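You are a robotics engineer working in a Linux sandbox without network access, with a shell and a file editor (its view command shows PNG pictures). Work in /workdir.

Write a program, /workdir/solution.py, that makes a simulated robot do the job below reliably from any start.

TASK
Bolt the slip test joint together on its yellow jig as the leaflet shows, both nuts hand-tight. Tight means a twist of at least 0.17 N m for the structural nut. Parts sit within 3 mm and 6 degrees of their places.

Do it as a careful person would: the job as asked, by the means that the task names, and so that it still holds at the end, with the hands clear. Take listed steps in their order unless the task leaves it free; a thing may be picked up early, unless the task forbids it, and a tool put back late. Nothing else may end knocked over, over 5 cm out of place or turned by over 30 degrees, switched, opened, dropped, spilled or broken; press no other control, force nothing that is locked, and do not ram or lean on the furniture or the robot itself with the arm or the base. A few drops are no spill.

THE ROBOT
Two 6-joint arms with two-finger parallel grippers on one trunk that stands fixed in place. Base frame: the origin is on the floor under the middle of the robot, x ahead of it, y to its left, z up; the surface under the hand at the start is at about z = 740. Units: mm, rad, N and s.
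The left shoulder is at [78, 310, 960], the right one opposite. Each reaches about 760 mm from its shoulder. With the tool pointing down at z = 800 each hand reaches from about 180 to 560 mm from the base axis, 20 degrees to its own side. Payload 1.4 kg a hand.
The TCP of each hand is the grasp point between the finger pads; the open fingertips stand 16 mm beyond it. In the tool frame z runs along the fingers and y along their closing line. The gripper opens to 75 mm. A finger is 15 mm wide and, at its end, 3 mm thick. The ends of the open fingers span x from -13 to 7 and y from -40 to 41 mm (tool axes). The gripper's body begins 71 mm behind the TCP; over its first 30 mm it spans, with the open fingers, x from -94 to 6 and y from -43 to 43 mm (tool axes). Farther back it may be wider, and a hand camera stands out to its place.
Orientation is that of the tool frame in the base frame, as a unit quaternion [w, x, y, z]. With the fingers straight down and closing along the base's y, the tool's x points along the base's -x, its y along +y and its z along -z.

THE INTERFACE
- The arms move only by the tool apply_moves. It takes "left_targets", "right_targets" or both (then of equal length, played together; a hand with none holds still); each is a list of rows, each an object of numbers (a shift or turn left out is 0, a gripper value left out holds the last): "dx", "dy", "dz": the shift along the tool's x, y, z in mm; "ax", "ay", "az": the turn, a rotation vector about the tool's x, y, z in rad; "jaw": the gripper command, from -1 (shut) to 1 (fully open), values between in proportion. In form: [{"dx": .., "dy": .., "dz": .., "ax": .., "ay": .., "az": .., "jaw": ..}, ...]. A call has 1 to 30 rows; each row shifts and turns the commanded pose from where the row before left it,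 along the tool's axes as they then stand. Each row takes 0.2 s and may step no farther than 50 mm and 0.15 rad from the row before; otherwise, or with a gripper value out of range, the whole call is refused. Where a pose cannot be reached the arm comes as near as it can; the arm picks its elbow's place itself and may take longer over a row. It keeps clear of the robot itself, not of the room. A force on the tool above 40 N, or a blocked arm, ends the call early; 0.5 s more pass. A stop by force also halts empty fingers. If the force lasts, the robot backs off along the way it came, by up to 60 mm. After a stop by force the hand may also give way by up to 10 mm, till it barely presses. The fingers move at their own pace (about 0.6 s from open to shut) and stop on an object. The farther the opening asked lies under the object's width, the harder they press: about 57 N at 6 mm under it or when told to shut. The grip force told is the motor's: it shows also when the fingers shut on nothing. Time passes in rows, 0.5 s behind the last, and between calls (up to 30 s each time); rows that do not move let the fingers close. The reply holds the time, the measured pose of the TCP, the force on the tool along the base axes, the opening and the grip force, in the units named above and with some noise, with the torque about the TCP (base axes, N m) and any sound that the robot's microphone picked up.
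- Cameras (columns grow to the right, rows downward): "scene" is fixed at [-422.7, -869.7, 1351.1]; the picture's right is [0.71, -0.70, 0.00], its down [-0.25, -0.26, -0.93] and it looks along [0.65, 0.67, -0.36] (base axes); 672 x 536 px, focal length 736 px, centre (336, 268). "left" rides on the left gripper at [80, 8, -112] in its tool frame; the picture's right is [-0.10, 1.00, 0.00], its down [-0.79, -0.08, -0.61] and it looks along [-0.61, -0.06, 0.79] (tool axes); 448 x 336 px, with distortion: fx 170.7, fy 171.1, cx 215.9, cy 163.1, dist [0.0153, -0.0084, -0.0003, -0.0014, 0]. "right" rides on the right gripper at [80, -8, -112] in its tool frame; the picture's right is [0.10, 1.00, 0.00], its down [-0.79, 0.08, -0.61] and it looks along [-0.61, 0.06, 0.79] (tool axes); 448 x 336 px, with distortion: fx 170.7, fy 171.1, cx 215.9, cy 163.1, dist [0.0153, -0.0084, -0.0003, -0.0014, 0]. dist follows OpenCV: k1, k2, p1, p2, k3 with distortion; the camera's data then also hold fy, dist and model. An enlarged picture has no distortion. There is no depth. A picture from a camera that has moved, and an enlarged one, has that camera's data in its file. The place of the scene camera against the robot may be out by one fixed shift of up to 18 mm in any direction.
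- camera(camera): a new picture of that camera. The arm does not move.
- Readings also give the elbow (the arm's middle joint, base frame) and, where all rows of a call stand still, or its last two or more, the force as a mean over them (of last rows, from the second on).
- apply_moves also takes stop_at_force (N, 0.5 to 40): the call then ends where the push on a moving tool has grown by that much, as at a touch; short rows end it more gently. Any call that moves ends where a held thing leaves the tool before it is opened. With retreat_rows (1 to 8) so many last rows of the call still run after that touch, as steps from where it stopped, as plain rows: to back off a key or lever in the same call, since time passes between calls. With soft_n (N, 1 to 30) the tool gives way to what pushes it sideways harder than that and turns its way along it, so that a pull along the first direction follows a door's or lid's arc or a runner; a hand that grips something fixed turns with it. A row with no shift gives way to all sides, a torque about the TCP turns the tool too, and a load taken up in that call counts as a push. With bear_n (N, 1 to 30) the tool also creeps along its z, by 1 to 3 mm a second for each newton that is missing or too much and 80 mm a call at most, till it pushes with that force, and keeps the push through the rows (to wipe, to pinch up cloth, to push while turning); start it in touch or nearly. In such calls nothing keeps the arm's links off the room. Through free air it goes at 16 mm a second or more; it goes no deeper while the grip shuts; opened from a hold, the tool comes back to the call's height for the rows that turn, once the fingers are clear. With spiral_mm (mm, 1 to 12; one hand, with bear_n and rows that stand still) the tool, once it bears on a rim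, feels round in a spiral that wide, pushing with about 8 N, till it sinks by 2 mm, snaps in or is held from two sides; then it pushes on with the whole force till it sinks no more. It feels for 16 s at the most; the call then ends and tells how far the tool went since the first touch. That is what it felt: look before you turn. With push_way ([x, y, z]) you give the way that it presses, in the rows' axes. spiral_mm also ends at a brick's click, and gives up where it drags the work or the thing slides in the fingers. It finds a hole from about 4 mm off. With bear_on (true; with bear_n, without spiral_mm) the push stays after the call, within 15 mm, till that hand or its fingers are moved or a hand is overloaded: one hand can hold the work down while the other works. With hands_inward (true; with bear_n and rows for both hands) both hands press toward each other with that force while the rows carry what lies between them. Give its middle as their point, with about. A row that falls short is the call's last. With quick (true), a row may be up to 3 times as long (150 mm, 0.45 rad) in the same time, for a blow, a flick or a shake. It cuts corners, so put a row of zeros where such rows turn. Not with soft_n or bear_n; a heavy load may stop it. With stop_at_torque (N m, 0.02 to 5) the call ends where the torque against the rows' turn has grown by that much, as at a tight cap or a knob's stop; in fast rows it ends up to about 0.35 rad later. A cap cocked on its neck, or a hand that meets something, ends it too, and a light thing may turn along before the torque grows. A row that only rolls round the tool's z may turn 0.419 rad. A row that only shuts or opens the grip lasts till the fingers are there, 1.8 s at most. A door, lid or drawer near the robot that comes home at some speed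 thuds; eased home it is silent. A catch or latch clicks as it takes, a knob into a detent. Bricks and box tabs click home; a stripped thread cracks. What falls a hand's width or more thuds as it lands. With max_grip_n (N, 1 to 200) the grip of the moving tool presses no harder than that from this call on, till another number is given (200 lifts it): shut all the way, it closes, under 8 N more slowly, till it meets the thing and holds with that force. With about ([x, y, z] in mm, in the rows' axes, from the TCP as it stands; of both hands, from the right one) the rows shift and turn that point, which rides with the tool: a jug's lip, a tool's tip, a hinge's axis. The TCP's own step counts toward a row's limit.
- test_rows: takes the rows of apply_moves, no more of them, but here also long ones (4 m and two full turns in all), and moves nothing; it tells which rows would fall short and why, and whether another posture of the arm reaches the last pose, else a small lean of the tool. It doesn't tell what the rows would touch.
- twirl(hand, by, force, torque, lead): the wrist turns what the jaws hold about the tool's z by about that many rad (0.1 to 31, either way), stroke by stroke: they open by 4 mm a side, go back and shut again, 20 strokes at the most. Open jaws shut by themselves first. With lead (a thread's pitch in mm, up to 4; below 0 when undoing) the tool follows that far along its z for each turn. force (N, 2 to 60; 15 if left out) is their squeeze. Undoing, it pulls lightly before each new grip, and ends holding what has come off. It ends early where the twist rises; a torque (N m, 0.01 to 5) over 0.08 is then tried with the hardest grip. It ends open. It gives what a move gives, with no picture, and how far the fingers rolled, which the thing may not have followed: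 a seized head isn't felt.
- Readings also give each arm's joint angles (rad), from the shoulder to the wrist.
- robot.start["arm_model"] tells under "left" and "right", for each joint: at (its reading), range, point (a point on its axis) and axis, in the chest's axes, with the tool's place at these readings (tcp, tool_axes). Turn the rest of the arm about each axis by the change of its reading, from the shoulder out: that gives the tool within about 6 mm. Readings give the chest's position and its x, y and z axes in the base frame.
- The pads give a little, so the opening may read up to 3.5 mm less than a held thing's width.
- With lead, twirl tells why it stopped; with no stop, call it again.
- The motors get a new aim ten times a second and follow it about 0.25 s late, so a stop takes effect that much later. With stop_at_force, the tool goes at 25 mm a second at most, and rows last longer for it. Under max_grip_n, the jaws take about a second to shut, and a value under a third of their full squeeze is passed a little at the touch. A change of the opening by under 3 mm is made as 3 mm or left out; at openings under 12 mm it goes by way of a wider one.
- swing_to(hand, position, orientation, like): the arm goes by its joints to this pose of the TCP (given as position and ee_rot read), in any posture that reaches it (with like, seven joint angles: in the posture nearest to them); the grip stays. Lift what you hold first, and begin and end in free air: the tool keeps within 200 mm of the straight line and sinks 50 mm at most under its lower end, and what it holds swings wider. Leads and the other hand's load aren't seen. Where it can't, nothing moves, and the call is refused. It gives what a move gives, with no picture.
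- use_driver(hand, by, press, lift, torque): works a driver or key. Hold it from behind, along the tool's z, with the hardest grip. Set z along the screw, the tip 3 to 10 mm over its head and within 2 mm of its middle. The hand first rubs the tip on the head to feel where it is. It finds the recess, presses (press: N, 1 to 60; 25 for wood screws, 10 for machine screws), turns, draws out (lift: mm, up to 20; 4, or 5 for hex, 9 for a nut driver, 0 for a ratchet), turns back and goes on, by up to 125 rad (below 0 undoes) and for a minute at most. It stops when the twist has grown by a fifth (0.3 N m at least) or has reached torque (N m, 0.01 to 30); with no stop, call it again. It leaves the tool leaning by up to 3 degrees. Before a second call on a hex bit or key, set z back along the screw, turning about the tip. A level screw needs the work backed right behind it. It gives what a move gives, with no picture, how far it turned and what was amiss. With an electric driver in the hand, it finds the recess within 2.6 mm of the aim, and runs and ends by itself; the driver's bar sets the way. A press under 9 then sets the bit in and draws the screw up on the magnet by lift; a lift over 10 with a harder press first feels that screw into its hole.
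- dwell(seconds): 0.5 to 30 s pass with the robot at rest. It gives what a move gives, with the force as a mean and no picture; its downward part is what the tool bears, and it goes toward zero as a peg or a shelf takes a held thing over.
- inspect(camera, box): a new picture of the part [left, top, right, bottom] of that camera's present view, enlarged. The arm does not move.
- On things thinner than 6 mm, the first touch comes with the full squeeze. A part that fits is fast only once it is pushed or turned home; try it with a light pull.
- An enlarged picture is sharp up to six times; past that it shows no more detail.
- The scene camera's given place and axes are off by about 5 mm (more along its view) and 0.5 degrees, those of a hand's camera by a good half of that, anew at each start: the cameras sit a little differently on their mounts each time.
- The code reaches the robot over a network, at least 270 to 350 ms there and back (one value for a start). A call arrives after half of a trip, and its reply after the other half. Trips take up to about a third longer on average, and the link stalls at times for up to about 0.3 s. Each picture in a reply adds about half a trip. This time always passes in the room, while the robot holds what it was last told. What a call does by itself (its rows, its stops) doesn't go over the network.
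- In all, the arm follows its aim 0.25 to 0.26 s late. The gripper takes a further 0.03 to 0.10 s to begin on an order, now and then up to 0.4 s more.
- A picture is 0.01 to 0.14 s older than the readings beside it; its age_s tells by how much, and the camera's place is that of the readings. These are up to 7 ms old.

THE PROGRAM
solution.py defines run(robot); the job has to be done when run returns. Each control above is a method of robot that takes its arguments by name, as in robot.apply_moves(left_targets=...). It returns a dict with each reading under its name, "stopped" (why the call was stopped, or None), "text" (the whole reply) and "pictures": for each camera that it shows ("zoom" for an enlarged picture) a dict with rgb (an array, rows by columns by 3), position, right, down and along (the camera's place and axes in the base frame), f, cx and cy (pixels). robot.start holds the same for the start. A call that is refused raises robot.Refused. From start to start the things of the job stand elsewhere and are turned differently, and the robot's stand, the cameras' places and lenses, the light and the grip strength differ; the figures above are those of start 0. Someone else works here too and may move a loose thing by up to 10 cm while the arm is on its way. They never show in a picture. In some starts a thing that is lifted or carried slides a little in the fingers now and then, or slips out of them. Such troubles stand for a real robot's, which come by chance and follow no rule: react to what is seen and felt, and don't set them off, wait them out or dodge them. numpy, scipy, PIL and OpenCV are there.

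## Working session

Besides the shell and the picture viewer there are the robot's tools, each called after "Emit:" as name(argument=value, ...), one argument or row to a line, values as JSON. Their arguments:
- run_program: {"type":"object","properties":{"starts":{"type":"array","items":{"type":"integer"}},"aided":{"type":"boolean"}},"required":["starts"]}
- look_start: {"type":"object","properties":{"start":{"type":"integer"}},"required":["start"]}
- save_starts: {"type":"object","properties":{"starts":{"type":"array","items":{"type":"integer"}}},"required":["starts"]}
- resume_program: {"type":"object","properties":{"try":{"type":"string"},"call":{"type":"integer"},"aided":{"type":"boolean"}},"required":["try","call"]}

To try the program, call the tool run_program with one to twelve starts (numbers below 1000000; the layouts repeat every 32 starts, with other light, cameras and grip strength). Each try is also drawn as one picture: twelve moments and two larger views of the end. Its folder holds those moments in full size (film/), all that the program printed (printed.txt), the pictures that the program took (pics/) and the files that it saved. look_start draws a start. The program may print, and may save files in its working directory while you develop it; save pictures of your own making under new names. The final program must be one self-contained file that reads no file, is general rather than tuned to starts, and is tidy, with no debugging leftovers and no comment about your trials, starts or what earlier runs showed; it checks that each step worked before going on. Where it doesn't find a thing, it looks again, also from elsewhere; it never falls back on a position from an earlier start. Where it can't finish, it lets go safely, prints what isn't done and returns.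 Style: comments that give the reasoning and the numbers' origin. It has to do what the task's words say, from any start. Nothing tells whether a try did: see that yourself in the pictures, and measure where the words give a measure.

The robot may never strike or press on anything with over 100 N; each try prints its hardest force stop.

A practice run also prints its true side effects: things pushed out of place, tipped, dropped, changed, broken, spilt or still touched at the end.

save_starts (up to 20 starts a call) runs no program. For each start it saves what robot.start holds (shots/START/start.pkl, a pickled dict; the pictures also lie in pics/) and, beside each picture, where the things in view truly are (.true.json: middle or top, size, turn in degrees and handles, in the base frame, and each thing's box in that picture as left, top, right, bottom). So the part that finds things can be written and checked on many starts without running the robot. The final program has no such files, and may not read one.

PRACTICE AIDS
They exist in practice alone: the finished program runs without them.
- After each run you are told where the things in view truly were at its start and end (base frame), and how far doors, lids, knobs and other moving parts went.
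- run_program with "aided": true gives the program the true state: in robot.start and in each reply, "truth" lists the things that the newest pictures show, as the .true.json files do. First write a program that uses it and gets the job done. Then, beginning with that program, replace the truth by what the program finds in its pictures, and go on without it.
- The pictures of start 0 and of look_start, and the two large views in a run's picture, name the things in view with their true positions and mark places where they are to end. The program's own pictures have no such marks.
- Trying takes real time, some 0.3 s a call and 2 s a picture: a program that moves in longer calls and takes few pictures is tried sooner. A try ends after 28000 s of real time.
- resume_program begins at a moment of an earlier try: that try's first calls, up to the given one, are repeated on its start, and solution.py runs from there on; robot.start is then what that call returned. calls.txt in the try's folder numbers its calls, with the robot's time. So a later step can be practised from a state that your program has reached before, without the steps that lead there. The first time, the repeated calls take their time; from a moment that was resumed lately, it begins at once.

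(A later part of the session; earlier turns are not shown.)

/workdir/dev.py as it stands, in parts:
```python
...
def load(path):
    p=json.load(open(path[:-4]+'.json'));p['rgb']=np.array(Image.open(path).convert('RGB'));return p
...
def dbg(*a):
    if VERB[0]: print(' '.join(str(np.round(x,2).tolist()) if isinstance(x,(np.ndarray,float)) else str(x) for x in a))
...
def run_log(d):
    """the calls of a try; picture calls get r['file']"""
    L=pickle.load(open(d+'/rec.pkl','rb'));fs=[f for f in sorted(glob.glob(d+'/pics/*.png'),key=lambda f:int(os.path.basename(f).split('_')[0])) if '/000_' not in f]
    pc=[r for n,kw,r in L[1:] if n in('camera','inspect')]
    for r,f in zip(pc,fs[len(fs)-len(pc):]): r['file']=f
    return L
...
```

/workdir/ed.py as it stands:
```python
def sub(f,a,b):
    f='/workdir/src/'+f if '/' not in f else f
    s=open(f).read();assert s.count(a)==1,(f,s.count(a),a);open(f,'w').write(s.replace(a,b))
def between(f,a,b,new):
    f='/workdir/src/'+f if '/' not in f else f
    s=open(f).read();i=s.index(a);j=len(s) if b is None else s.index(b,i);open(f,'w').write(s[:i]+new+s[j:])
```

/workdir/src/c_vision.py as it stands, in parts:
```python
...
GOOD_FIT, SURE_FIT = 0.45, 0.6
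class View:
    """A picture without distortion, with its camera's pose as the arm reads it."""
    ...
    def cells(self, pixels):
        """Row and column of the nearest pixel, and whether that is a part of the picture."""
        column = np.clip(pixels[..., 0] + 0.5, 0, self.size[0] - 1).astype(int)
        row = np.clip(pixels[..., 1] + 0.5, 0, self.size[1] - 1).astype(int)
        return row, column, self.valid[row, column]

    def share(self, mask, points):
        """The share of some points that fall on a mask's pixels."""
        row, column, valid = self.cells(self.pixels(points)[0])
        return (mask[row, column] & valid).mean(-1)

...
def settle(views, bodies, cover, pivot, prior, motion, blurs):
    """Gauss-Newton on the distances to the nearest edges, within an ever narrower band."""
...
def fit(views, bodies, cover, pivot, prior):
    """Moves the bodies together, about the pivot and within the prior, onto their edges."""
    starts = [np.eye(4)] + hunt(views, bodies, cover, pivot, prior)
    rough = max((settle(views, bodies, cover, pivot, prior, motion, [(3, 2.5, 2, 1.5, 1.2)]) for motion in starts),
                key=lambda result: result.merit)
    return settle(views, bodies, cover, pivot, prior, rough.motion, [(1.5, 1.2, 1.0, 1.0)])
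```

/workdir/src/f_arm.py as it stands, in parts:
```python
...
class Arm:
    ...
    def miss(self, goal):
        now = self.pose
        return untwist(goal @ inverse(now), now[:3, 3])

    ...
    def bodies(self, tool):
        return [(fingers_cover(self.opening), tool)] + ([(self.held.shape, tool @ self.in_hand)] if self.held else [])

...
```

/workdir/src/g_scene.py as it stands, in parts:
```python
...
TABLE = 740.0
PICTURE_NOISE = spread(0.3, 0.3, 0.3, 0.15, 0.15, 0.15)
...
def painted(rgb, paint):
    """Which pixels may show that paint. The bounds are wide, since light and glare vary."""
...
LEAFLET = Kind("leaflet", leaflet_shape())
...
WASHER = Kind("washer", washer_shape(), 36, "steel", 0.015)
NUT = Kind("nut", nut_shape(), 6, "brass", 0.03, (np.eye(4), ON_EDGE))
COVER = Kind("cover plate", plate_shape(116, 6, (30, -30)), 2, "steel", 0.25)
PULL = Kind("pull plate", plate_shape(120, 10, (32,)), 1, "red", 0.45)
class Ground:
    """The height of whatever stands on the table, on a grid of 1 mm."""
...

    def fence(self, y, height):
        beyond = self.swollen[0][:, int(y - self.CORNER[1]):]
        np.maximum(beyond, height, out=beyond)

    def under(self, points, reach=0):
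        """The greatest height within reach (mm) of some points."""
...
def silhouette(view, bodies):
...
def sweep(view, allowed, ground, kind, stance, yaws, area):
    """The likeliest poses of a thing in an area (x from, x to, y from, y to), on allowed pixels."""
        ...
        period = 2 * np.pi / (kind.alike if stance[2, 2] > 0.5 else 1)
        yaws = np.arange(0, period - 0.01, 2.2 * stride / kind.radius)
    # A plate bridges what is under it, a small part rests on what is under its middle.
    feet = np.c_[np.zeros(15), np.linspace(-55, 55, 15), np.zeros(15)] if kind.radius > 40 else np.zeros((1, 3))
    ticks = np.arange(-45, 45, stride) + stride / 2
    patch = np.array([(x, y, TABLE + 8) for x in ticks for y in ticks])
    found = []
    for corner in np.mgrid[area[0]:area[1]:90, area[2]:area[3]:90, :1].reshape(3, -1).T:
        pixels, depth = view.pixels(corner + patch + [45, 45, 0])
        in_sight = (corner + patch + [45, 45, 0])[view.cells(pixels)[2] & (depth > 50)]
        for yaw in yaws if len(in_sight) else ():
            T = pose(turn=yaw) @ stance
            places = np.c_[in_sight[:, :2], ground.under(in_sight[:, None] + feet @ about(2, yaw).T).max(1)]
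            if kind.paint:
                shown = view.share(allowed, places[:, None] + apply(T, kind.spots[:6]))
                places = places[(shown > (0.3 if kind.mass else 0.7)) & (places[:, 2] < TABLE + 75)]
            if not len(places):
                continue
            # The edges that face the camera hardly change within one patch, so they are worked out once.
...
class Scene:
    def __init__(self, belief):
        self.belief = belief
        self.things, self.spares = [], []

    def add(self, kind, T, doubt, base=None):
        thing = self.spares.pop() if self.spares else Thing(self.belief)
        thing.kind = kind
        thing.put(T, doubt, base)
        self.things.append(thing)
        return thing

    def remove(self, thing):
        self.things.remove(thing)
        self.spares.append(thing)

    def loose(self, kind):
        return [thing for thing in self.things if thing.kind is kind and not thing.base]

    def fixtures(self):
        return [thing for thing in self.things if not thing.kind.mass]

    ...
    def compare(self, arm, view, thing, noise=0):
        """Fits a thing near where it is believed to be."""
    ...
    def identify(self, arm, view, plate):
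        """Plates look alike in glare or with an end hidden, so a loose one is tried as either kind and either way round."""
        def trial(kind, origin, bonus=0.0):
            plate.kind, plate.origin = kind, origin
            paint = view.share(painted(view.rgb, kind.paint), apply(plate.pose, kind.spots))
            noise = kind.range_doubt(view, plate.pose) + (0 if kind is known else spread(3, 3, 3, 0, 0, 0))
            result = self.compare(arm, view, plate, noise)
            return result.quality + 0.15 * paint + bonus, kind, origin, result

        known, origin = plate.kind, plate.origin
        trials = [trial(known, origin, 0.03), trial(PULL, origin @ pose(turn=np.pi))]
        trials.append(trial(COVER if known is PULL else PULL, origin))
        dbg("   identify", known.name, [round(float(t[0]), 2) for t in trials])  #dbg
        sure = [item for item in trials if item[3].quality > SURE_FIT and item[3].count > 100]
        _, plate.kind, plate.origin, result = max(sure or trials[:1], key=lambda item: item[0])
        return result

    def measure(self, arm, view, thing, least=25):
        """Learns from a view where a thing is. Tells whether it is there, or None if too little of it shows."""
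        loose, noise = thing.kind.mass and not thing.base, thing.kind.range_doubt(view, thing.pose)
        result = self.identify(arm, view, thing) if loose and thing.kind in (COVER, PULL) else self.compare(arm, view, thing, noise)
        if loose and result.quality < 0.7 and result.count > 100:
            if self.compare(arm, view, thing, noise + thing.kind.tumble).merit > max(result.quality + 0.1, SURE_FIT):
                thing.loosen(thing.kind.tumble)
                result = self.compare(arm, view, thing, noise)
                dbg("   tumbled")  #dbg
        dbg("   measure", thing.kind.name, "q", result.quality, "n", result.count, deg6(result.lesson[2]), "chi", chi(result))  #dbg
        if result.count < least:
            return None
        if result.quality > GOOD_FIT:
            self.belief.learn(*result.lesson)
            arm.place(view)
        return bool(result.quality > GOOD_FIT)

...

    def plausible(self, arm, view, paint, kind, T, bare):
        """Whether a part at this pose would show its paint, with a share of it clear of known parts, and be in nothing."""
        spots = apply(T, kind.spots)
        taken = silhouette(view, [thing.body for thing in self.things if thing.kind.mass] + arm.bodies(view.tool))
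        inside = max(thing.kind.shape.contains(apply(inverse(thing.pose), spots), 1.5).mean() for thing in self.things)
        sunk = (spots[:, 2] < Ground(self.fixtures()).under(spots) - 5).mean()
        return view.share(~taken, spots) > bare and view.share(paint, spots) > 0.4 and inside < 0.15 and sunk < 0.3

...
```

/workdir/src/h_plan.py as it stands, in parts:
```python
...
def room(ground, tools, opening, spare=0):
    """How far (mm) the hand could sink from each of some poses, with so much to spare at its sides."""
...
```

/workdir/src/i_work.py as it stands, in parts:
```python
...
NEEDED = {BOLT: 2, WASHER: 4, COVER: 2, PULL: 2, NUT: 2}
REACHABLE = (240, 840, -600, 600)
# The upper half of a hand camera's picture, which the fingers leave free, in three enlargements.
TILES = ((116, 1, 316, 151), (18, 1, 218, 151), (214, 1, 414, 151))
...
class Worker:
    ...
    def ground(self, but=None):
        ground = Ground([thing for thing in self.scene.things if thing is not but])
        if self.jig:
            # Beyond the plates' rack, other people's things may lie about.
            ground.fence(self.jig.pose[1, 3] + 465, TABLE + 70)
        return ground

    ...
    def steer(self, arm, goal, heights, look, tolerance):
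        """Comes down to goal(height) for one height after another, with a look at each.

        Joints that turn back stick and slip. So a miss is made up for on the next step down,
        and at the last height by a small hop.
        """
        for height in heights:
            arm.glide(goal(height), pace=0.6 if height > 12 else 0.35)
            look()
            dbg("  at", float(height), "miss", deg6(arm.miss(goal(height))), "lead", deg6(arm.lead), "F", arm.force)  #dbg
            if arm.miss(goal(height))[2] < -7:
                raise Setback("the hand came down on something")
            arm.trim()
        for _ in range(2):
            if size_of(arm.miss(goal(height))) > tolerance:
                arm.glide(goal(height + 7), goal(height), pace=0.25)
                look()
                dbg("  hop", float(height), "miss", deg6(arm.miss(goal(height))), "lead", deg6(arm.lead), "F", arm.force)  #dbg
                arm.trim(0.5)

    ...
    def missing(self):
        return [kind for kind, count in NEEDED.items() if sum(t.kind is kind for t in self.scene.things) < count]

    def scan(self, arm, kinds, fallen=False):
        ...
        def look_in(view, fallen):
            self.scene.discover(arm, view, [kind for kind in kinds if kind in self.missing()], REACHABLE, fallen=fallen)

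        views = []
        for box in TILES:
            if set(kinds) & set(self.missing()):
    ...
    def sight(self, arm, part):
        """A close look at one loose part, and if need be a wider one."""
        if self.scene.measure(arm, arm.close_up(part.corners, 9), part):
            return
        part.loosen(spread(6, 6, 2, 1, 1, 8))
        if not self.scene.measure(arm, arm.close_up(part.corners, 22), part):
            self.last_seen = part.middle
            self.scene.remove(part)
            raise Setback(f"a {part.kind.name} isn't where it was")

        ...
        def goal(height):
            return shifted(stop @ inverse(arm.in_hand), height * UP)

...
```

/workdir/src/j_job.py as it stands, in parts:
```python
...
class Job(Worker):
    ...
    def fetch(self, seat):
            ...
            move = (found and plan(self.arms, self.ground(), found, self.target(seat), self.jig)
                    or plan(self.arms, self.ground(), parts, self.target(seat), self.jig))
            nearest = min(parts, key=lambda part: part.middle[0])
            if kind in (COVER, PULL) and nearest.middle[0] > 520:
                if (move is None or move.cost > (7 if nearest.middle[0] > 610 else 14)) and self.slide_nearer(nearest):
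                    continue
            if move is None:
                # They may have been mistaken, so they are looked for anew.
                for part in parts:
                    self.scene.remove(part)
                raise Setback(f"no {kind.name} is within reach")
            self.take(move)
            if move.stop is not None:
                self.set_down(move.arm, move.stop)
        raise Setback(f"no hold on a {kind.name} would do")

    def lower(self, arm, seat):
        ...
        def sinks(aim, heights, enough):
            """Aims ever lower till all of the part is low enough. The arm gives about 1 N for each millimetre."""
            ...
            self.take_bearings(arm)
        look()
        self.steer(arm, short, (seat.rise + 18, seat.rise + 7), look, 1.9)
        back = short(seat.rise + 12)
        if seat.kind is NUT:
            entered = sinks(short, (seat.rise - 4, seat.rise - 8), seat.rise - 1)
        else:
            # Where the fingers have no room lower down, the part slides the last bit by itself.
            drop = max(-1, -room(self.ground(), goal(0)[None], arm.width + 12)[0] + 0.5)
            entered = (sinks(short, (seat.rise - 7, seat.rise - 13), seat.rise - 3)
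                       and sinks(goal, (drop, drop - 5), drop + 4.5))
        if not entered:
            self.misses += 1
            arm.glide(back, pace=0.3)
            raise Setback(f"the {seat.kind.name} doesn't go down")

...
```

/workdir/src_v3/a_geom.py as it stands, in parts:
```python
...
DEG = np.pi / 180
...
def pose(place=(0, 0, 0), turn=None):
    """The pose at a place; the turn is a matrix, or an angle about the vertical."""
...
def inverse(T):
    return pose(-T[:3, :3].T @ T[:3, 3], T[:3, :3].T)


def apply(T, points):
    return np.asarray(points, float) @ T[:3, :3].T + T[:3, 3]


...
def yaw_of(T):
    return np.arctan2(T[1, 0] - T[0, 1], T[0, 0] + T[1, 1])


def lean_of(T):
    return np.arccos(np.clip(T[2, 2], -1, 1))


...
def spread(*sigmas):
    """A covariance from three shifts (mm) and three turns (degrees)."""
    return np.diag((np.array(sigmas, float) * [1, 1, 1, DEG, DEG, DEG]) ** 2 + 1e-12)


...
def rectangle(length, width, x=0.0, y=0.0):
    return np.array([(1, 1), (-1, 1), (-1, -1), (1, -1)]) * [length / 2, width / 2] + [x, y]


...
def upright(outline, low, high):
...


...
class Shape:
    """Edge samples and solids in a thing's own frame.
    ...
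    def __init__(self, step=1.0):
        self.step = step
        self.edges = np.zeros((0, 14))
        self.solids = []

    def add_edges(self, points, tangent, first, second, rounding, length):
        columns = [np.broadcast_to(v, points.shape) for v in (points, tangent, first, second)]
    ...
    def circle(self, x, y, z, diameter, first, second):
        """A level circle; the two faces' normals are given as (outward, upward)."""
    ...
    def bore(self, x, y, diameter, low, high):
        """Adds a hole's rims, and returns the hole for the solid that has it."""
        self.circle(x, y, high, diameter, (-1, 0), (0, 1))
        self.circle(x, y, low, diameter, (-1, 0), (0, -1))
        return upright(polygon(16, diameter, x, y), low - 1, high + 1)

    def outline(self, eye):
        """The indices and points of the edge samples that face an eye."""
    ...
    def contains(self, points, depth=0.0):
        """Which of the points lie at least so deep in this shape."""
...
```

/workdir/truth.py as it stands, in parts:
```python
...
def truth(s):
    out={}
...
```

```bash
cd /workdir; awk '$1>=340 && $1<=412' runs/014_start113/dbg.txt | grep -v "measure\|identify" | cut -c1-200
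```

```text
341  870.6   at 0.0 miss [-0.4, -0.4, -1.2, 0.3, 0.5, 0.2] lead [-0.9, 1.0, 0.2, 0.1, 0.1, 0.1] F [0.6, 0.1, 1.5]
342  874.4   shut 49.5 [-1.0, -0.5, -2.0, 0.3, 0.7, 0.1]
344  877.1    held q 0.76 n 397 [-2.6, 0.0, 2.8, 0.7, 0.6, -0.4] slide 0.3 *
344  877.1    held q 0.76 n 398 [-2.7, 0.0, 3.0, 0.8, 0.6, -0.4] slide 3 
344  877.1 offer pull plate 62 cost 0.87 ht -89/45 margin 0.64
344  877.1  travel left [490.13, 121.0, 857.52] [0, 0, 0, 0, 0, 0]
349  886.3    held q 0.81 n 347 [-0.8, -0.1, 1.4, 0.0, 0.2, 0.0] slide 0.3 *
351  888.5    held q 0.82 n 362 [-0.4, -0.1, 0.7, 0.0, -0.0, 0.0] slide 0.3 *
351  888.5   at 53.3 miss [-1.1, -0.3, -0.2, -0.1, 0.2, 0.1] lead [2.1, -4.9, 6.9, -2.1, -0.9, -0.2] F [-2.9, -0.4, -2.2]
353  890.7    held q 0.82 n 386 [-0.2, -0.0, 0.3, -0.0, -0.0, -0.0] slide 0.3 *
353  890.7   at 42.3 miss [0.6, -0.6, 1.2, -0.1, 0.2, 0.1] lead [1.3, -5.2, 6.8, -2.2, -0.7, -0.2] F [4.3, -0.6, -2.7]
355  893.7    held q 0.8 n 405 [-0.1, -0.0, 0.1, -0.0, -0.0, -0.0] slide 0.3 *
355  893.7    held q 0.8 n 405 [-0.1, -0.0, 0.1, -0.0, -0.0, -0.0] slide 3 
355  893.7   lowered to 28.3 off [-0.12, 0.42, 28.61] lean 0.2 enough 32.3 F [-6.1, 1.1, -2.8] TRUE [550, 113, 810] y90 t0
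357  897.4    held q 0.76 n 345 [-0.0, 0.1, -0.1, -0.1, -0.0, -0.1] slide 0.3 *
357  897.4    held q 0.76 n 345 [-0.0, 0.1, -0.1, -0.1, -0.0, -0.1] slide 3 
357  897.4   lowered to -1.0 off [0.67, -0.73, 0.4] lean 0.14 enough 3.5 F [-0.2, 1.3, -0.6] TRUE [551, 113, 781] y90 t0
360  903.2 confirm pull plate 62 True [0.5, -0.0, -0.3, 0.0, 0.3, 0.1] TRUE [551, 113, 781] y90 t0
360  903.2 CHECKPOINT 6
360  903.2 slide [672.67, 331.92, 763.81] cost 0.77 3/48 85
360  903.2  travel left [679.08, 332.31, 835.36] [0, 0, 0, 0, 0, 0]
365  914.9   at 16.0 miss [-0.7, 0.8, -5.4, 0.5, 0.3, 0.0] lead [1.5, 0.6, 3.8, -0.4, -0.4, 0.4] F [-13.9, -0.9, 2.8]
367  918.0   at 0.0 miss [0.7, -1.4, -0.6, 0.1, -0.2, -0.5] lead [0.5, 1.5, 1.5, -0.0, -0.2, 0.5] F [-5.5, 0.0, 2.3]
368  923.0   slid miss [-6.4, -0.4, -3.3, -0.1, 1.5, -0.1] F [6.9, 1.2, -1.7]
370  925.5 take pull plate [598.79, 327.0, 762.5] left cost 5.19 ht -65/50 skew [21.0, 0.0] 
370  925.5  travel left [584.34, 358.17, 834.12] [0, 0, 0, 0, 0, 0]
375  936.6   at 16.0 miss [-2.0, -0.6, -1.1, 0.4, 0.3, 0.1] lead [0.1, 0.3, 0.6, -0.1, 0.0, 0.0] F [0.6, 1.7, 0.7]
377  939.6   at 0.0 miss [-0.4, -0.3, 0.8, 0.3, -0.0, 0.1] lead [-1.2, 0.4, -0.3, 0.2, 0.3, 0.1] F [-9.0, -2.5, 2.9]
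378  943.0   shut 49.5 [-0.5, -1.1, -0.3, -0.1, 0.0, 0.3]
380  945.7    held q 0.51 n 385 [-1.7, -0.6, -0.4, -0.4, 0.6, -0.8] slide 0.3 *
380  945.7    held q 0.73 n 381 [6.2, -0.1, 3.8, -1.2, 9.3, -1.3] slide 3 *
380  945.7 put aside 1000000.0
380  945.7  travel left [569.53, 384.85, 855.6] [0, 0, 0, 0, 0, 0]
385  953.9 DROPPED pull plate [578.85, 373.77, 836.79]
385  953.9 SETBACK dropped
388  959.3  travel left [430.2, 369.38, 950.0] [0, 0, 0, 0, 0, 0]
391  963.7   new pull plate q 0.63 [632.63, 274.77, 753.58] -89.89 0.08 
391  963.7 take pull plate [632.63, 274.77, 753.58] left cost 5.45 ht 3/30 skew [0.0, 0.0] stop
391  963.7  travel left [609.77, 273.24, 827.18] [0, 0, 0, 0, 0, 0]
396  981.6   at 16.0 miss [-2.5, 0.5, -2.1, 0.1, 0.8, 0.0] lead [2.0, 0.3, 1.2, -0.1, -0.6, 0.4] F [-11.3, -0.3, 1.0]
398  984.8   at 0.0 miss [-1.2, -0.3, -1.5, -0.3, 0.2, -0.2] lead [1.2, 0.5, 0.6, 0.0, -0.2, 0.4] F [0.0, -0.7, 1.9]
399  988.3   shut 9.5 [-1.7, -4.2, -1.3, -1.1, 0.4, 0.3]
399  988.3 SETBACK the fingers didn't close on the pull plate
401  992.6 take pull plate [630.43, 273.57, 752.77] left cost 5.44 ht 3/29 skew [0.0, 0.0] stop
401  992.6  travel left [607.9, 272.08, 826.41] [0, 0, 0, 0, 0, 0]
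403  998.9   again? rack 0.51 266 [132.27, -5.38, 1.15]
404  998.9 SETBACK the pull plate lies otherwise than thought
404  998.9 slide [632.52, 260.94, 752.91] cost inf -87/9 -25
404  998.9 SETBACK no pull plate is within reach
404  998.9  travel left [419.92, 310.22, 950.0] [0, 0, 0, 0, 0, 0]
406 1006.4   again? rack 0.45 147 [85.79, -6.09, 1.25]
406 1006.4   again? rack 0.72 221 [-10.04, -11.31, 0.11]
406 1006.4   again? rack 0.73 221 [-9.93, -11.29, 0.03]
406 1006.4   again? rack 0.73 221 [-9.98, -11.29, 0.06]
406 1006.4   again? rack 0.43 215 [-7.54, -57.56, -0.94]
406 1006.4   again? rack 0.35 241 [-4.17, -130.0, -1.43]
409 1006.4   new pull plate q 0.75 [577.7, 375.2, 758.34] 36.01 11.87 fallen
409 1006.4 take pull plate [577.7, 375.2, 758.34] left cost 6.51 ht -51/30 skew [14.0, 0.0] stop
409 1006.4  travel left [571.55, 382.63, 831.49] [0, 0, 0, 0, 0, 0]
```

```bash
cd /workdir; grep -c "put aside" runs/01[24]_*/dbg.txt; grep -h " new " runs/014_*/dbg.txt | awk '$1>26' | cut -c1-120 | awk '{print}' | head -70; cat dev.py | head -70; cat off.py | head -50
```

```text
runs/012_start0/dbg.txt:0
runs/012_start23/dbg.txt:0
runs/012_start3/dbg.txt:0
runs/012_start7/dbg.txt:0
runs/014_start101/dbg.txt:0
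runs/014_start102/dbg.txt:0
runs/014_start113/dbg.txt:2
runs/014_start120/dbg.txt:0
 40  105.5   new bolt q 0.75 [641.83, -63.63, 767.63] 10.19 0.01 
110  221.5   new washer q 0.82 [546.08, -210.58, 748.75] 0.0 22.06 fallen
166  326.6   new washer q 0.79 [487.38, -175.55, 749.63] 0.0 0.01 
213  414.8   new cover plate q 0.76 [517.59, 190.73, 755.81] 0.0 9.81 fallen
256  508.2   new pull plate q 0.77 [582.25, 277.38, 762.91] -170.92 0.05 
390  765.3   new washer q 0.69 [461.08, -273.59, 759.69] 0.0 33.67 fallen
432  842.5   new washer q 0.88 [531.1, -216.45, 749.83] 0.0 0.0 
473  910.7   new nut q 0.72 [579.46, -328.89, 754.29] 0.0 0.01 
513  990.6   new nut q 0.73 [488.96, -262.96, 754.15] 20.59 0.0 
 40  109.9   new bolt q 0.75 [404.4, -400.52, 767.68] 50.95 0.02 
 93  230.5   new bolt q 0.74 [623.38, -350.47, 774.94] 30.57 0.03 
178  380.0   new washer q 0.81 [807.33, 551.58, 739.83] 0.0 29.31 fallen
221  461.2   new washer q 0.76 [493.93, -245.27, 742.0] 0.0 0.01 
292  594.1   new pull plate q 0.91 [560.74, 114.65, 764.17] -170.92 7.77 fallen
355  732.4   new pull plate q 0.86 [579.24, 182.33, 763.23] 9.0 0.04 
424  877.7   new cover plate q 0.88 [500.89, 111.51, 761.25] 171.07 0.05 
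444  940.1   new cover plate q 0.7 [576.56, 219.72, 751.79] 99.04 3.55 fallen
476 1067.7   new cover plate q 0.7 [710.16, -37.08, 756.75] 171.07 26.58 fallen
501 1180.7   new cover plate q 0.69 [710.87, -35.09, 756.65] 171.07 26.58 fallen
547 1374.9   new cover plate q 0.66 [711.35, -162.31, 755.48] 171.07 26.22 fallen
573 1491.4   new cover plate q 0.7 [710.27, -40.22, 757.08] 171.07 26.75 fallen
588 1557.8   new cover plate q 0.67 [619.96, 52.8, 743.26] 99.04 4.78 fallen
613 1666.2   new cover plate q 0.67 [711.82, -35.17, 756.6] 171.07 24.92 fallen
638 1771.8   new cover plate q 0.7 [711.71, -39.59, 756.08] 171.07 26.4 fallen
643 1796.4   new pull plate q 0.66 [502.59, 158.01, 772.65] 99.04 3.16 fallen
 99  358.5   new cover plate q 0.64 [863.5, -380.83, 742.93] 90.04 0.01 
153  494.0   new bolt q 0.66 [625.53, -81.51, 750.32] -25.46 95.32 
260  703.2   new washer q 0.71 [719.28, -145.57, 740.38] 0.0 35.23 fallen
303  785.1   new cover plate q 0.7 [435.95, 334.2, 762.01] 9.0 0.06 
391  963.7   new pull plate q 0.63 [632.63, 274.77, 753.58] -89.89 0.08 
409 1006.4   new pull plate q 0.75 [577.7, 375.2, 758.34] 36.01 11.87 fallen
472 1156.3   new cover plate q 0.82 [512.71, 309.92, 762.13] 9.0 0.04 
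 42  109.8   new bolt q 0.79 [504.75, -317.41, 774.86] 10.19 0.03 
 88  186.6   new bolt q 0.83 [685.52, -352.14, 754.09] 110.38 105.67 fallen
153  331.5   new washer q 0.84 [513.65, -282.27, 749.07] 0.0 0.0 
196  403.7   new washer q 0.8 [483.89, -272.81, 758.95] 0.0 0.01 
238  483.4   new cover plate q 0.77 [431.12, 173.11, 760.94] 0.0 0.04 
336  691.5   new pull plate q 0.62 [531.59, 103.41, 762.1] -8.86 16.23 
391  805.4   new cover plate q 0.82 [497.57, 98.72, 754.98] 153.06 9.43 fallen
435  901.3   new washer q 0.87 [548.47, -348.39, 759.32] 0.0 0.01 
503 1012.7   new nut q 0.83 [538.29, -401.86, 753.67] 41.18 0.01 
547 1092.4   new nut q 0.8 [557.81, -382.09, 753.75] 20.59 0.0 
import json,glob,pickle,os,sys,time
from PIL import Image
for _f in sorted(glob.glob('/workdir/src/[a-z]_*.py')): exec(compile(open(_f).read(),_f,'exec'))
np.set_printoptions(suppress=True,linewidth=200,precision=2)
def load(path):
    p=json.load(open(path[:-4]+'.json'));p['rgb']=np.array(Image.open(path).convert('RGB'));return p
def draw(view,bodies,cover=(),s=2,col=(255,0,255),img=None,limit=1500):
    if img is None: img=cv2.resize(view.rgb,None,fx=s,fy=s,interpolation=cv2.INTER_CUBIC)
    c=Contour(view,bodies,cover,limit)
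    if len(c):
        for u in view.pixels(c.points)[0]: cv2.circle(img,(int(((u[0]+.5)*s-.5)*16),int(((u[1]+.5)*s-.5)*16)),10,col,-1,cv2.LINE_AA,4)
    return img
def sheet(imgs,cols,out='v/a.png'):
    h=max(i.shape[0] for i in imgs);w=max(i.shape[1] for i in imgs);rows=(len(imgs)+cols-1)//cols
    M=np.zeros((h*rows,w*cols,3),np.uint8)
    for k,i in enumerate(imgs): M[k//cols*h:k//cols*h+i.shape[0],k%cols*w:k%cols*w+i.shape[1]]=i
    Image.fromarray(M).save('/workdir/'+out)
VERB=[False]
def dbg(*a):
    if VERB[0]: print(' '.join(str(np.round(x,2).tolist()) if isinstance(x,(np.ndarray,float)) else str(x) for x in a))
def deg6(v): return np.round(np.asarray(v)/[1,1,1,DEG,DEG,DEG],1)
def chi(r): H,P,s,C=r.lesson;return float(np.sqrt(s@np.linalg.solve(P,s)))
def run_log(d):
    """the calls of a try; picture calls get r['file']"""
    L=pickle.load(open(d+'/rec.pkl','rb'));fs=[f for f in sorted(glob.glob(d+'/pics/*.png'),key=lambda f:int(os.path.basename(f).split('_')[0])) if '/000_' not in f]
    pc=[r for n,kw,r in L[1:] if n in('camera','inspect')]
    for r,f in zip(pc,fs[len(fs)-len(pc):]): r['file']=f
    return L
def read_of(r,side):
    w,x,y,z=r[side+'_ee_rot'];return pose(r[side+'_position'],Rotation.from_quat([x,y,z,w]).as_matrix())
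"""offline harness on run 009"""
from dev import *
from truth import truth
class FR:
    def __init__(s,d):
        s.log=pickle.load(open(d+'/rec.pkl','rb'));s.start=s.log[0][2]
        for k in s.start['pictures']: s.start['pictures'][k]['rgb']=load(f'{d}/pics/000_{k}.png')['rgb']
        s.next=None
    def camera(s,camera): return {'pictures':{camera:load(s.next)}}
    def inspect(s,camera,box): return {'pictures':{'zoom':load(s.next)}}
def setup(st,run='009'):
    d=f'runs/{run}_start{st}';r=FR(d);B=Belief()
    fs=[f for f in sorted(glob.glob(d+'/pics/*.png')) if '/000_' not in f]
    arms={};files={}
    for side,part in(('right',fs[:13]),('left',fs[13:])):
        A=Arm(r,side,B);r.next=part[0];A.find_fingers();arms[side]=A;files[side]=part[1:]
    return r,B,arms,files
def shot(r,A,f):
    r.next=f;return A.photo(None if 'zoom' not in f else [0,0,1,1])
STARTS=(0,2,24,1,16,7,28,3,15,23,26,10)
```

```bash
cd /workdir; awk '$1>=415 && $1<=447' runs/014_start102/dbg.txt | cut -c1-170 | grep -v "measure jig\|measure tray\|measure rack" | head -50; python - <<'E'
import json,glob
t=json.load(open(glob.glob('shots/0/pics/*scene*.true.json')[0]))
print(type(t)); 
for x in (t if isinstance(t,list) else t['things']):
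    print({k:v for k,v in x.items() if k in('name','centre','top','size','middle')})
E
```

```text
415  857.2    held q 0.54 n 423 [-2.7, 0.2, 0.3, 0.8, 0.5, 0.8] slide 0.3 *
415  857.2    held q 0.8 n 411 [-8.0, -0.3, 7.6, 0.1, 0.3, 0.4] slide 3 *
415  857.2 offer cover plate 0 cost 2.1 ht 90/48 margin 0.62
415  857.2  travel right [489.0, -117.55, 854.17] [9, 0, 0, 0, 0, 0]
418  863.2 DROPPED cover plate [505.29, 43.83, 848.85]
418  863.2 SETBACK dropped
420  865.5  travel right [270.0, -450.0, 1000.0] [0, 0, 0, 0, 100, 100]
421  872.8  travel left [406.09, 58.84, 950.0] [0, 0, 100, 0, 100, 100]
424  877.7    identify cover plate [1.06, 0.86, 0.88]
424  877.7    measure cover plate q 0.89 n 296 [2.8, -1.9, -1.3, 0.1, 0.0, -4.1] chi 0.81
424  877.7   new cover plate q 0.88 [500.89, 111.51, 761.25] 171.07 0.05 
424  877.7 take cover plate [500.89, 111.51, 761.25] right cost 3.43 ht 69/40 skew [-7.0, 0.0] 
424  877.7  travel left [270.0, 450.0, 1000.0] [0, 0, 100, 0, 100, 100]
425  888.3  travel right [490.87, 84.19, 831.68] [0, 0, 0, 0, 100, 100]
428  895.2    identify cover plate [0.91, 0.75, 0.68]
428  895.2    measure cover plate q 0.74 n 583 [1.2, 1.6, -1.3, 0.5, 0.1, -0.0] chi 2.28
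430  899.6    identify cover plate [0.84, 0.72, 0.69]
430  899.6    measure cover plate q 0.68 n 533 [-0.6, 1.0, 0.5, -0.0, 0.0, 0.1] chi 1.69
430  899.6   at 16.0 miss [2.0, -0.6, 1.3, -0.1, -0.3, -0.3] lead [-1.9, 2.7, 0.5, 0.3, 0.2, 0.2] F [-7.5, -5.3, 1.9]
432  903.2    identify cover plate [0.75, 0.62, 0.58]
432  903.2    measure pull plate q 0.62 n 442 [1.1, 1.9, -4.4, -0.4, 0.0, -0.2] chi 2.86
432  903.2 SETBACK the pull plate lies otherwise than thought
433  907.7  travel right [270.0, -450.0, 1000.0] [0, 0, 0, 0, 100, 100]
434  914.8  travel left [419.7, 158.59, 950.0] [0, 0, 0, 0, 100, 100]
439  919.0  travel left [423.33, 228.59, 950.0] [0, 0, 0, 0, 0, 0]
444  940.1    identify cover plate [0.78, 0.77, 0.91]
444  940.1    measure cover plate q 0.67 n 108 [1.2, -6.3, 0.2, -3.5, -0.7, -2.5] chi 1.0
444  940.1   new cover plate q 0.7 [576.56, 219.72, 751.79] 99.04 3.55 fallen
444  940.1 take cover plate [576.56, 219.72, 751.79] left cost 6.11 ht 6/20 skew [0.0, 0.0] stop
444  940.1  travel left [559.89, 220.54, 823.02] [0, 0, 0, 0, 0, 0]
447  965.0    identify cover plate [0.57, 0.65, 0.66]
447  965.0    measure cover plate q 0.47 n 492 [-18.0, -3.7, 10.8, -0.7, 1.0, -0.1] chi 3.7
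447  965.0 SETBACK the cover plate lies otherwise than thought
<class 'dict'>
{'name': 'cover plate', 'centre': [425.0, 186.0, 761.0], 'size': [116.0, 50.0, 6.0]}
{'name': 'cover plate', 'centre': [505.0, 184.0, 761.0], 'size': [116.0, 50.0, 6.0]}
{'name': 'pull plate', 'centre': [585.0, 183.0, 763.0], 'size': [120.0, 50.0, 10.0]}
{'name': 'pull plate', 'centre': [665.0, 182.0, 763.0], 'size': [120.0, 50.0, 10.0]}
{'name': 'structural bolt', 'centre': [360.0, -270.0, 768.0], 'size': [24.0, 28.0, 56.0]}
{'name': 'hardened washer', 'centre': [483.0, -232.0, 760.0], 'size': [30.0, 30.0, 4.0]}
{'name': 'hardened washer', 'centre': [553.0, -236.0, 760.0], 'size': [30.0, 30.0, 4.0]}
{'name': 'structural bolt', 'centre': [722.0, -269.0, 750.0], 'size': [24.0, 28.0, 56.0]}
{'name': 'hardened washer', 'centre': [479.0, -302.0, 760.0], 'size': [30.0, 30.0, 4.0]}
{'name': 'hardened washer', 'centre': [548.0, -306.0, 760.0], 'size': [30.0, 30.0, 4.0]}
{'name': 'structural nut', 'centre': [494.0, -373.0, 754.0], 'size': [24.0, 28.0, 13.0]}
{'name': 'structural nut', 'centre': [539.0, -373.0, 754.0], 'size': [24.0, 28.0, 13.0]}
{'name': 'yellow duster', 'centre': [503.0, 485.0, 756.0]}
{'name': 'blue t-shirt', 'centre': [611.0, -534.0, 790.0]}
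{'name': 'laundry tub', 'centre': [605.0, -538.0, 780.0], 'size': [210.0, 290.0, 80.0]}
{'name': 'bolt board', 'centre': [568.0, -307.0, 750.0], 'size': [190.0, 220.0, 20.0]}
```

```bash
cd /workdir; cat ed.py; python - <<'E'
from ed import *
sub('src/a_geom.py','''        self.edges = np.zeros((0, 14))
        self.solids = []
''','''        self.edges = np.zeros((0, 14))
        self.solids = []
        self.bores = None  # the rims of its holes, as a shape of their own
''')
sub('src/a_geom.py','''        self.circle(x, y, high, diameter, (-1, 0), (0, 1))
        self.circle(x, y, low, diameter, (-1, 0), (0, -1))
''','''        self.bores = self.bores or Shape(self.step)
        for shape in (self, self.bores):
            shape.circle(x, y, high, diameter, (-1, 0), (0, 1))
            shape.circle(x, y, low, diameter, (-1, 0), (0, -1))
''')
E
cat > t60.py <<'E'
from dev import *
import re
K={k.name:k for k in (WASHER,NUT,COVER,PULL)}
for d in sys.argv[1:]:
    L=run_log(d)
    for line in open(d+'/dbg.txt'):
        m=re.match(r'\s*(\d+)\s+\S+\s+new (.*) q (\S+) \[(.*)\] (\S+) (\S+) ?(\S*)',line)
        if not m or m[2] not in K: continue
        n=int(m[1]);kind=K[m[2]];mid=np.array(eval('['+m[4]+']'));yaw=float(m[5])*DEG
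        best=None
        for k in ((n,n-1,n-2) if m[7] else (n,)):
            if 'file' not in L[k][2]: continue
            v=View(load(L[k][2]['file']))
            T=pose(mid-kind.middle,yaw)
            for j in range(3):
                pr=spread(8,8,6,2,2,6)+kind.tumble*(float(m[6])>2)
                r=fit([v],[(kind.shape,T)],[],T[:3,3]+j*.01,pr*(1+j*.3))
                if r.count>40 and (best is None or r.quality>best[0].quality): best=(r,v,r.motion@T)
        if not best: continue
        r,v,T=best
        b=settle([v],[(kind.shape.bores,T)],[(kind.shape,T)],T[:3,3],spread(.3,.3,.3,.1,.1,.1),np.eye(4),[(1.0,)])
        tr=[t for t in L[n][2].get('truth',[]) if kind.name in t['name'] and 'centre' in t]
        dist=min([np.linalg.norm(t['centre']-mid) for t in tr],default=999)
        print(d[-8:],n,kind.name[:5],m[3],m[7],'refit %.2f n %d bore %.2f n %d'%(r.quality,r.count,b.quality,b.count),'d %.0f'%dist)
E
python t60.py runs/014_start102 runs/014_start113 runs/014_start101 runs/014_start120 2>&1 | awk '$2>26 || NR<14'
```

```text
def sub(f,a,b):
    f='/workdir/src/'+f if '/' not in f else f
    s=open(f).read();assert s.count(a)==1,(f,s.count(a),a);open(f,'w').write(s.replace(a,b))
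def between(f,a,b,new):
    f='/workdir/src/'+f if '/' not in f else f
    s=open(f).read();i=s.index(a);j=len(s) if b is None else s.index(b,i);open(f,'w').write(s[:i]+new+s[j:])
start102 6 washe 0.84  refit 0.86 n 81 bore 0.90 n 28 d 2
start102 6 washe 0.79  refit 0.81 n 103 bore 0.87 n 36 d 2
start102 6 washe 0.79  refit 0.80 n 103 bore 0.91 n 35 d 2
start102 6 washe 0.78  refit 0.80 n 82 bore 0.91 n 28 d 2
start102 6 nut 0.77  refit 0.78 n 98 bore 0.76 n 31 d 2
start102 6 nut 0.68  refit 0.71 n 69 bore 0.73 n 22 d 2
start102 18 cover 0.9  refit 0.88 n 265 bore 0.78 n 68 d 3
start102 18 cover 0.82  refit 0.81 n 341 bore 0.82 n 93 d 3
start102 23 pull  0.92  refit 0.92 n 199 bore 0.77 n 24 d 4
start102 23 pull  0.89  refit 0.88 n 255 bore 0.77 n 31 d 4
start102 178 washe 0.81 fallen refit 0.83 n 54 bore 0.76 n 14 d 790
start102 221 washe 0.76  refit 0.77 n 102 bore 0.74 n 36 d 1
start102 292 pull  0.91 fallen refit 0.90 n 222 bore 0.87 n 26 d 4
start102 355 pull  0.86  refit 0.87 n 225 bore 0.83 n 30 d 2
start102 424 cover 0.88  refit 0.90 n 300 bore 0.93 n 73 d 2
start102 444 cover 0.7 fallen refit 0.71 n 109 bore 0.00 n 14 d 131
start102 476 cover 0.7 fallen refit 0.81 n 162 bore 0.72 n 26 d 173
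start102 501 cover 0.69 fallen refit 0.87 n 120 bore 0.88 n 26 d 175
start102 547 cover 0.66 fallen refit 0.86 n 111 bore 0.95 n 15 d 173
start102 573 cover 0.7 fallen refit 0.81 n 162 bore 0.65 n 26 d 172
start102 588 cover 0.67 fallen refit 0.69 n 106 bore 0.03 n 20 d 134
start102 613 cover 0.67 fallen refit 0.87 n 160 bore 0.89 n 25 d 175
start102 638 cover 0.7 fallen refit 0.61 n 201 bore 0.34 n 42 d 174
start102 643 pull  0.66 fallen refit 0.78 n 136 bore 0.00 n 0 d 202
start113 99 cover 0.64  refit 0.52 n 135 bore 0.23 n 35 d 785
start113 260 washe 0.71 fallen refit 0.69 n 47 bore 0.75 n 11 d 167
start113 303 cover 0.7  refit 0.70 n 336 bore 0.67 n 89 d 1
start113 391 pull  0.63  refit 0.65 n 199 bore 0.03 n 23 d 120
start113 409 pull  0.75 fallen refit 0.82 n 216 bore 0.66 n 28 d 1
start113 472 cover 0.82  refit 0.83 n 287 bore 0.72 n 74 d 2
start101 110 washe 0.82 fallen refit 0.79 n 79 bore 0.74 n 26 d 9
start101 166 washe 0.79  refit 0.80 n 105 bore 0.79 n 36 d 1
start101 213 cover 0.76 fallen refit 0.79 n 272 bore 0.70 n 70 d 3
start101 256 pull  0.77  refit 0.78 n 228 bore 0.57 n 26 d 1
start101 390 washe 0.69 fallen refit 0.78 n 101 bore 0.72 n 34 d 2
start101 432 washe 0.88  refit 0.89 n 89 bore 0.84 n 31 d 1
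start101 473 nut 0.72  refit 0.75 n 74 bore 0.70 n 24 d 1
start101 513 nut 0.73  refit 0.69 n 100 bore 0.72 n 32 d 1
start120 153 washe 0.84  refit 0.74 n 97 bore 0.91 n 34 d 1
start120 196 washe 0.8  refit 0.80 n 94 bore 0.90 n 33 d 2
start120 238 cover 0.77  refit 0.77 n 294 bore 0.76 n 78 d 0
start120 336 pull  0.62  refit 0.84 n 241 bore 0.81 n 30 d 2
start120 391 cover 0.82 fallen refit 0.85 n 276 bore 0.79 n 73 d 3
start120 435 washe 0.87  refit 0.88 n 85 bore 0.93 n 30 d 1
start120 503 nut 0.83  refit 0.83 n 93 bore 0.85 n 28 d 1
start120 547 nut 0.8  refit 0.79 n 92 bore 0.85 n 26 d 1
```

```bash
cd /workdir; cat truth.py; python - <<'E'
from truth import truth
import numpy as np
for s in range(32):
    T=truth(s)
    L=T if isinstance(T,list) else sum(T.values(),[])
    j=[t for t in L if 'jig' in t['name']]
    jy=j[0]['centre'][1] if j else np.nan
    print(s,jy,[(int(t['centre'][0]),int(t['centre'][1]-jy)) for t in L if t['name']=='structural bolt'] if j else '',end='; ')
E
grep -h "new leaflet\|new tub" runs/013_*/dbg.txt | cut -c1-100 | head -12
```

```text
import json,glob,numpy as np
def truth(s):
    out={}
    for f in glob.glob(f'/workdir/shots/{s}/pics/*.true.json'):
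        d=json.load(open(f));d=d if isinstance(d,list) else d.get('things',d)
        for t in d: out[(t['name'],tuple(t.get('centre',t.get('top'))))]=t
    return list(out.values())
if __name__=='__main__':
    print(truth(0)[0])
    for s in range(32):
        T=truth(s);g=lambda n:[t for t in T if n in t['name']]
        jy=g('jig')[0]['centre'][1] if g('jig') else np.nan
        f=lambda n:' '.join('(%d,%d%s)'%(t['centre'][0],t['centre'][1]-(jy if jy==jy else 0),'' if n!='structural bolt' else ',%d'%t['centre'][2]) for t in g(n))
        print(s,jy,'bolt',f('structural bolt'),'nut',f('nut'),'tray',f('bolt board'),'tub',f('tub'),'rack',f('plate board'))
0 nan ; 1 50.0 [(759, -262), (724, -343)]; 2 nan ; 3 nan ; 4 0.0 [(664, -72), (644, -331)]; 5 0.0 [(784, -279), (649, -61)]; 6 nan ; 7 nan ; 8 nan ; 9 nan ; 10 0.0 [(751, -278), (665, -204)]; 11 nan ; 12 nan ; 13 0.0 [(376, -303), (629, -309)]; 14 nan ; 15 nan ; 16 0.0 [(793, -226), (410, -283)]; 17 50.0 [(666, -81), (704, -244)]; 18 nan ; 19 nan ; 20 0.0 [(733, -263), (655, -116)]; 21 nan ; 22 nan ; 23 100.0 [(409, -227), (634, -170)]; 24 nan ; 25 nan ; 26 0.0 [(625, -342), (702, -267)]; 27 50.0 [(647, -105), (772, -239)]; 28 nan ; 29 0.0 [(657, 121), (649, -332)]; 30 0.0 [(609, -187), (655, -74)]; 31 nan ;   5   13.5   new tub q 0.83 [603.15, -488.04, 815.02] 0.0 0.2 
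 13   45.0   new leaflet q 0.89 [784.56, 0.13, 865.41] 0.0 0.03 
  5   15.2   new tub q 0.81 [599.87, -587.35, 815.51] 0.0 0.22 
 13   48.2   new leaflet q 0.88 [785.47, -103.06, 865.23] 0.0 0.04 
  5   13.3   new tub q 0.85 [608.33, -479.61, 815.45] 0.0 0.19 
 13   48.3   new leaflet q 0.81 [790.12, 10.2, 865.31] 0.0 0.02 
  5   13.5   new tub q 0.83 [602.76, -435.7, 815.46] 0.0 0.16 
 10   34.9   new leaflet q 0.89 [791.05, 27.93, 865.37] 0.0 0.02 
  5   13.6   new tub q 0.81 [603.57, -480.21, 815.45] 0.0 0.13 
 13   49.7   new leaflet q 0.76 [797.91, 15.46, 865.29] 0.0 0.02 
  5   13.1   new tub q 0.81 [605.01, -432.6, 815.48] 0.0 0.17 
 13   45.0   new leaflet q 0.74 [786.28, 51.26, 865.14] 0.0 0.01 
```

```bash
cd /workdir; python - <<'E'
from ed import *
sub('g_scene.py','''    def fence(self, y, height):
        beyond = self.swollen[0][:, int(y - self.CORNER[1]):]
        np.maximum(beyond, height, out=beyond)
''','''    def fence(self, outline, height):
        """Raises the ground within a convex outline."""
        raised = np.zeros(self.SIZE, np.float32)
        cv2.fillConvexPoly(raised, np.int32(outline[:, :2] - self.CORNER)[:, ::-1].copy(), float(height))
        self.swollen = {0: np.maximum(self.swollen[0], raised)}
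''')
sub('i_work.py','''ground.fence(self.jig.pose[1, 3] + 465, TABLE + 70)''','''ground.fence(rectangle(1100, 500, 550, self.jig.pose[1, 3] + 465 + 250), TABLE + 70)''')
sub('g_scene.py','''        pixels, depth = view.pixels(corner + patch + [45, 45, 0])
        in_sight = (corner + patch + [45, 45, 0])[view.cells(pixels)[2] & (depth > 50)]
''','''        points = corner + patch + [45, 45, 0]
        pixels, depth = view.pixels(points)
        in_sight = points[view.cells(pixels)[2] & (depth > 50) & (points[:, 0] < area[1]) & (points[:, 1] < area[3])]
''')
between('g_scene.py','''        sure = [item for item in trials''','''    def measure(''','''        rivals = [item for item in trials[1:] if item[3].quality > SURE_FIT and item[3].count > 100]
        _, plate.kind, plate.origin, result = max(trials[:1] + rivals, key=lambda item: item[0])
        return result

''')
between('g_scene.py','''    def plausible(''',None,'''    def bed(self, things):
        """What a part may lie on. The leaflet is barred, since it shows pictures of the parts."""
        ground = Ground(things)
        for leaflet in self.loose(LEAFLET):
            ground.fence(apply(leaflet.pose, upright(rectangle(300, 416, 138), 0, 0)[:4]), TABLE + 300)
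        return ground

    def plausible(self, arm, view, paint, kind, T, bare):
        """Whether a part at this pose would show its paint, with a share of it clear of known parts, and be in nothing."""
        spots = apply(T, kind.spots)
        taken = silhouette(view, [thing.body for thing in self.things if thing.kind.mass] + arm.bodies(view.tool))
        inside = max(thing.kind.shape.contains(apply(inverse(thing.pose), spots), 1.5).mean() for thing in self.things)
        sunk = (spots[:, 2] < self.bed(self.fixtures()).under(spots) - 5).mean()
        return view.share(~taken, spots) > bare and view.share(paint, spots) > 0.4 and inside < 0.15 and sunk < 0.3

    def shows_bores(self, arm, view, kind, T, merit):
        """Rails and rims can pass for a part's outline, but not for its holes. A clear fit may do without them."""
        if kind.shape.bores is None or merit > 0.8:
            return True
        cover = self.cover(arm, view) + [(kind.shape, T)]
        return settle([view], [(kind.shape.bores, T)], cover, T[:3, 3], PICTURE_NOISE, np.eye(4), [(1.0,)]).quality > 0.4

    def discover(self, arm, view, kinds, area, yaws=None, fallen=False):
        """Adds the things of some kinds that show in a view and are not yet known. A fallen part may lie on others."""
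        free = ~silhouette(view, arm.bodies(arm.place(view).tool))
        found, bare = [], 0.3 if fallen else 0.7
        for kind in kinds:
            if kind.mass:
                paint = painted(view.rgb, kind.paint) & free
                ground = self.bed([thing for thing in self.things if fallen or thing.base or not thing.kind.mass])
            else:
                paint, ground = painted(view.rgb, kind.paint) | ~free, Ground([])
            for stance in kind.stances:
                places, doubt = sweep(view, paint, ground, kind, stance, yaws, area)
                doubt = doubt + fallen * kind.tumble
                for T in places:
                    if not kind.mass or self.plausible(arm, view, paint, kind, T, bare):
                        trial = self.add(kind, T, doubt)
                        result = self.compare(arm, view, trial)
                        self.remove(trial)
                        fitted = result.motion @ T
                        if result.count > 40 and self.shows_bores(arm, view, kind, fitted, result.merit):
                            found.append((result.merit - self.mistrust(kind, fitted), kind, paint, T, fitted, doubt))
        new = []
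        for merit, kind, paint, T, fitted, doubt in sorted(found, key=lambda item: -item[0]):
            if (merit > SURE_FIT + 0.05 * fallen and self.plausible(arm, view, paint, kind, fitted, bare) if kind.mass
                    else merit > GOOD_FIT and not self.loose(kind)):
                new.append(self.add(kind, T, doubt))
                self.measure(arm, view, new[-1])
                dbg("  new", new[-1].kind.name, "q", merit, new[-1].middle, yaw_of(T) / DEG, lean_of(new[-1].pose) / DEG, "fallen" * fallen)  #dbg
        return new
''')
sub('g_scene.py','''        self.things, self.spares = [], []
''','''        self.things, self.spares = [], []
        self.doubted = []  # kinds and places of parts that weren't borne out
''')
sub('g_scene.py','''    def loose(self, kind):''','''    def forget(self, part):
        """Drops a part that a closer look or a grasp didn't bear out."""
        self.doubted.append((part.kind, part.middle))
        self.remove(part)

    def mistrust(self, kind, T):
        """What it takes from a find's merit that the like was wrongly seen there before."""
        return 0.04 * sum(other is kind and np.linalg.norm(place - apply(T, kind.middle)) < 15
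                          for other, place in self.doubted)

    def loose(self, kind):''')
sub('i_work.py','''            self.last_seen = part.middle
            self.scene.remove(part)
''','''            self.last_seen = part.middle
            self.scene.forget(part)
''')
sub('j_job.py','''                for part in parts:
                    self.scene.remove(part)
''','''                for part in parts:
                    self.scene.forget(part)
''')
sub('i_work.py','''            if arm.miss(goal(height))[2] < -7:
''','''            # On the first step the arm's sag is not yet made up for.
            if arm.miss(goal(height))[2] < (-12 if height == heights[0] else -7):
''')
sub('i_work.py','''REACHABLE = (240, 840, -600, 600)
''','')
sub('i_work.py','''            self.scene.discover(arm, view, [kind for kind in kinds if kind in self.missing()], REACHABLE, fallen=fallen)

        views = []
''','''            self.scene.discover(arm, view, [kind for kind in kinds if kind in self.missing()], area, fallen=fallen)

        area = (240, 825, self.jig.pose[1, 3] - 520, self.jig.pose[1, 3] + 480)  # as far as the hands can take things
        views = []
''')
sub('j_job.py','''            drop = max(-1, -room(self.ground(), goal(0)[None], arm.width + 12)[0] + 0.5)
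            entered = (sinks(short, (seat.rise - 7, seat.rise - 13), seat.rise - 3)
                       and sinks(goal, (drop, drop - 5), drop + 4.5))
''','''            drop = max(-1, *(0.5 - room(self.ground(), goal(0)[None], arm.width + gap)[0] for gap in (0, 12)))
            entered = (sinks(short, (seat.rise - 7, seat.rise - 13), seat.rise - 3)
                       and sinks(goal, (drop, drop - 5), drop + 4.5 + 2 * self.misses))
''')
E
grep -n "identify\|def search" -A0 src/*.py
```

```text
src/g_scene.py:199:    def identify(self, arm, view, plate):
--
src/g_scene.py:211:        dbg("   identify", known.name, [round(float(t[0]), 2) for t in trials])  #dbg
--
src/g_scene.py:219:        result = self.identify(arm, view, thing) if loose and thing.kind in (COVER, PULL) else self.compare(arm, view, thing, noise)
--
src/i_work.py:173:    def search(self, kind, near=None):
```

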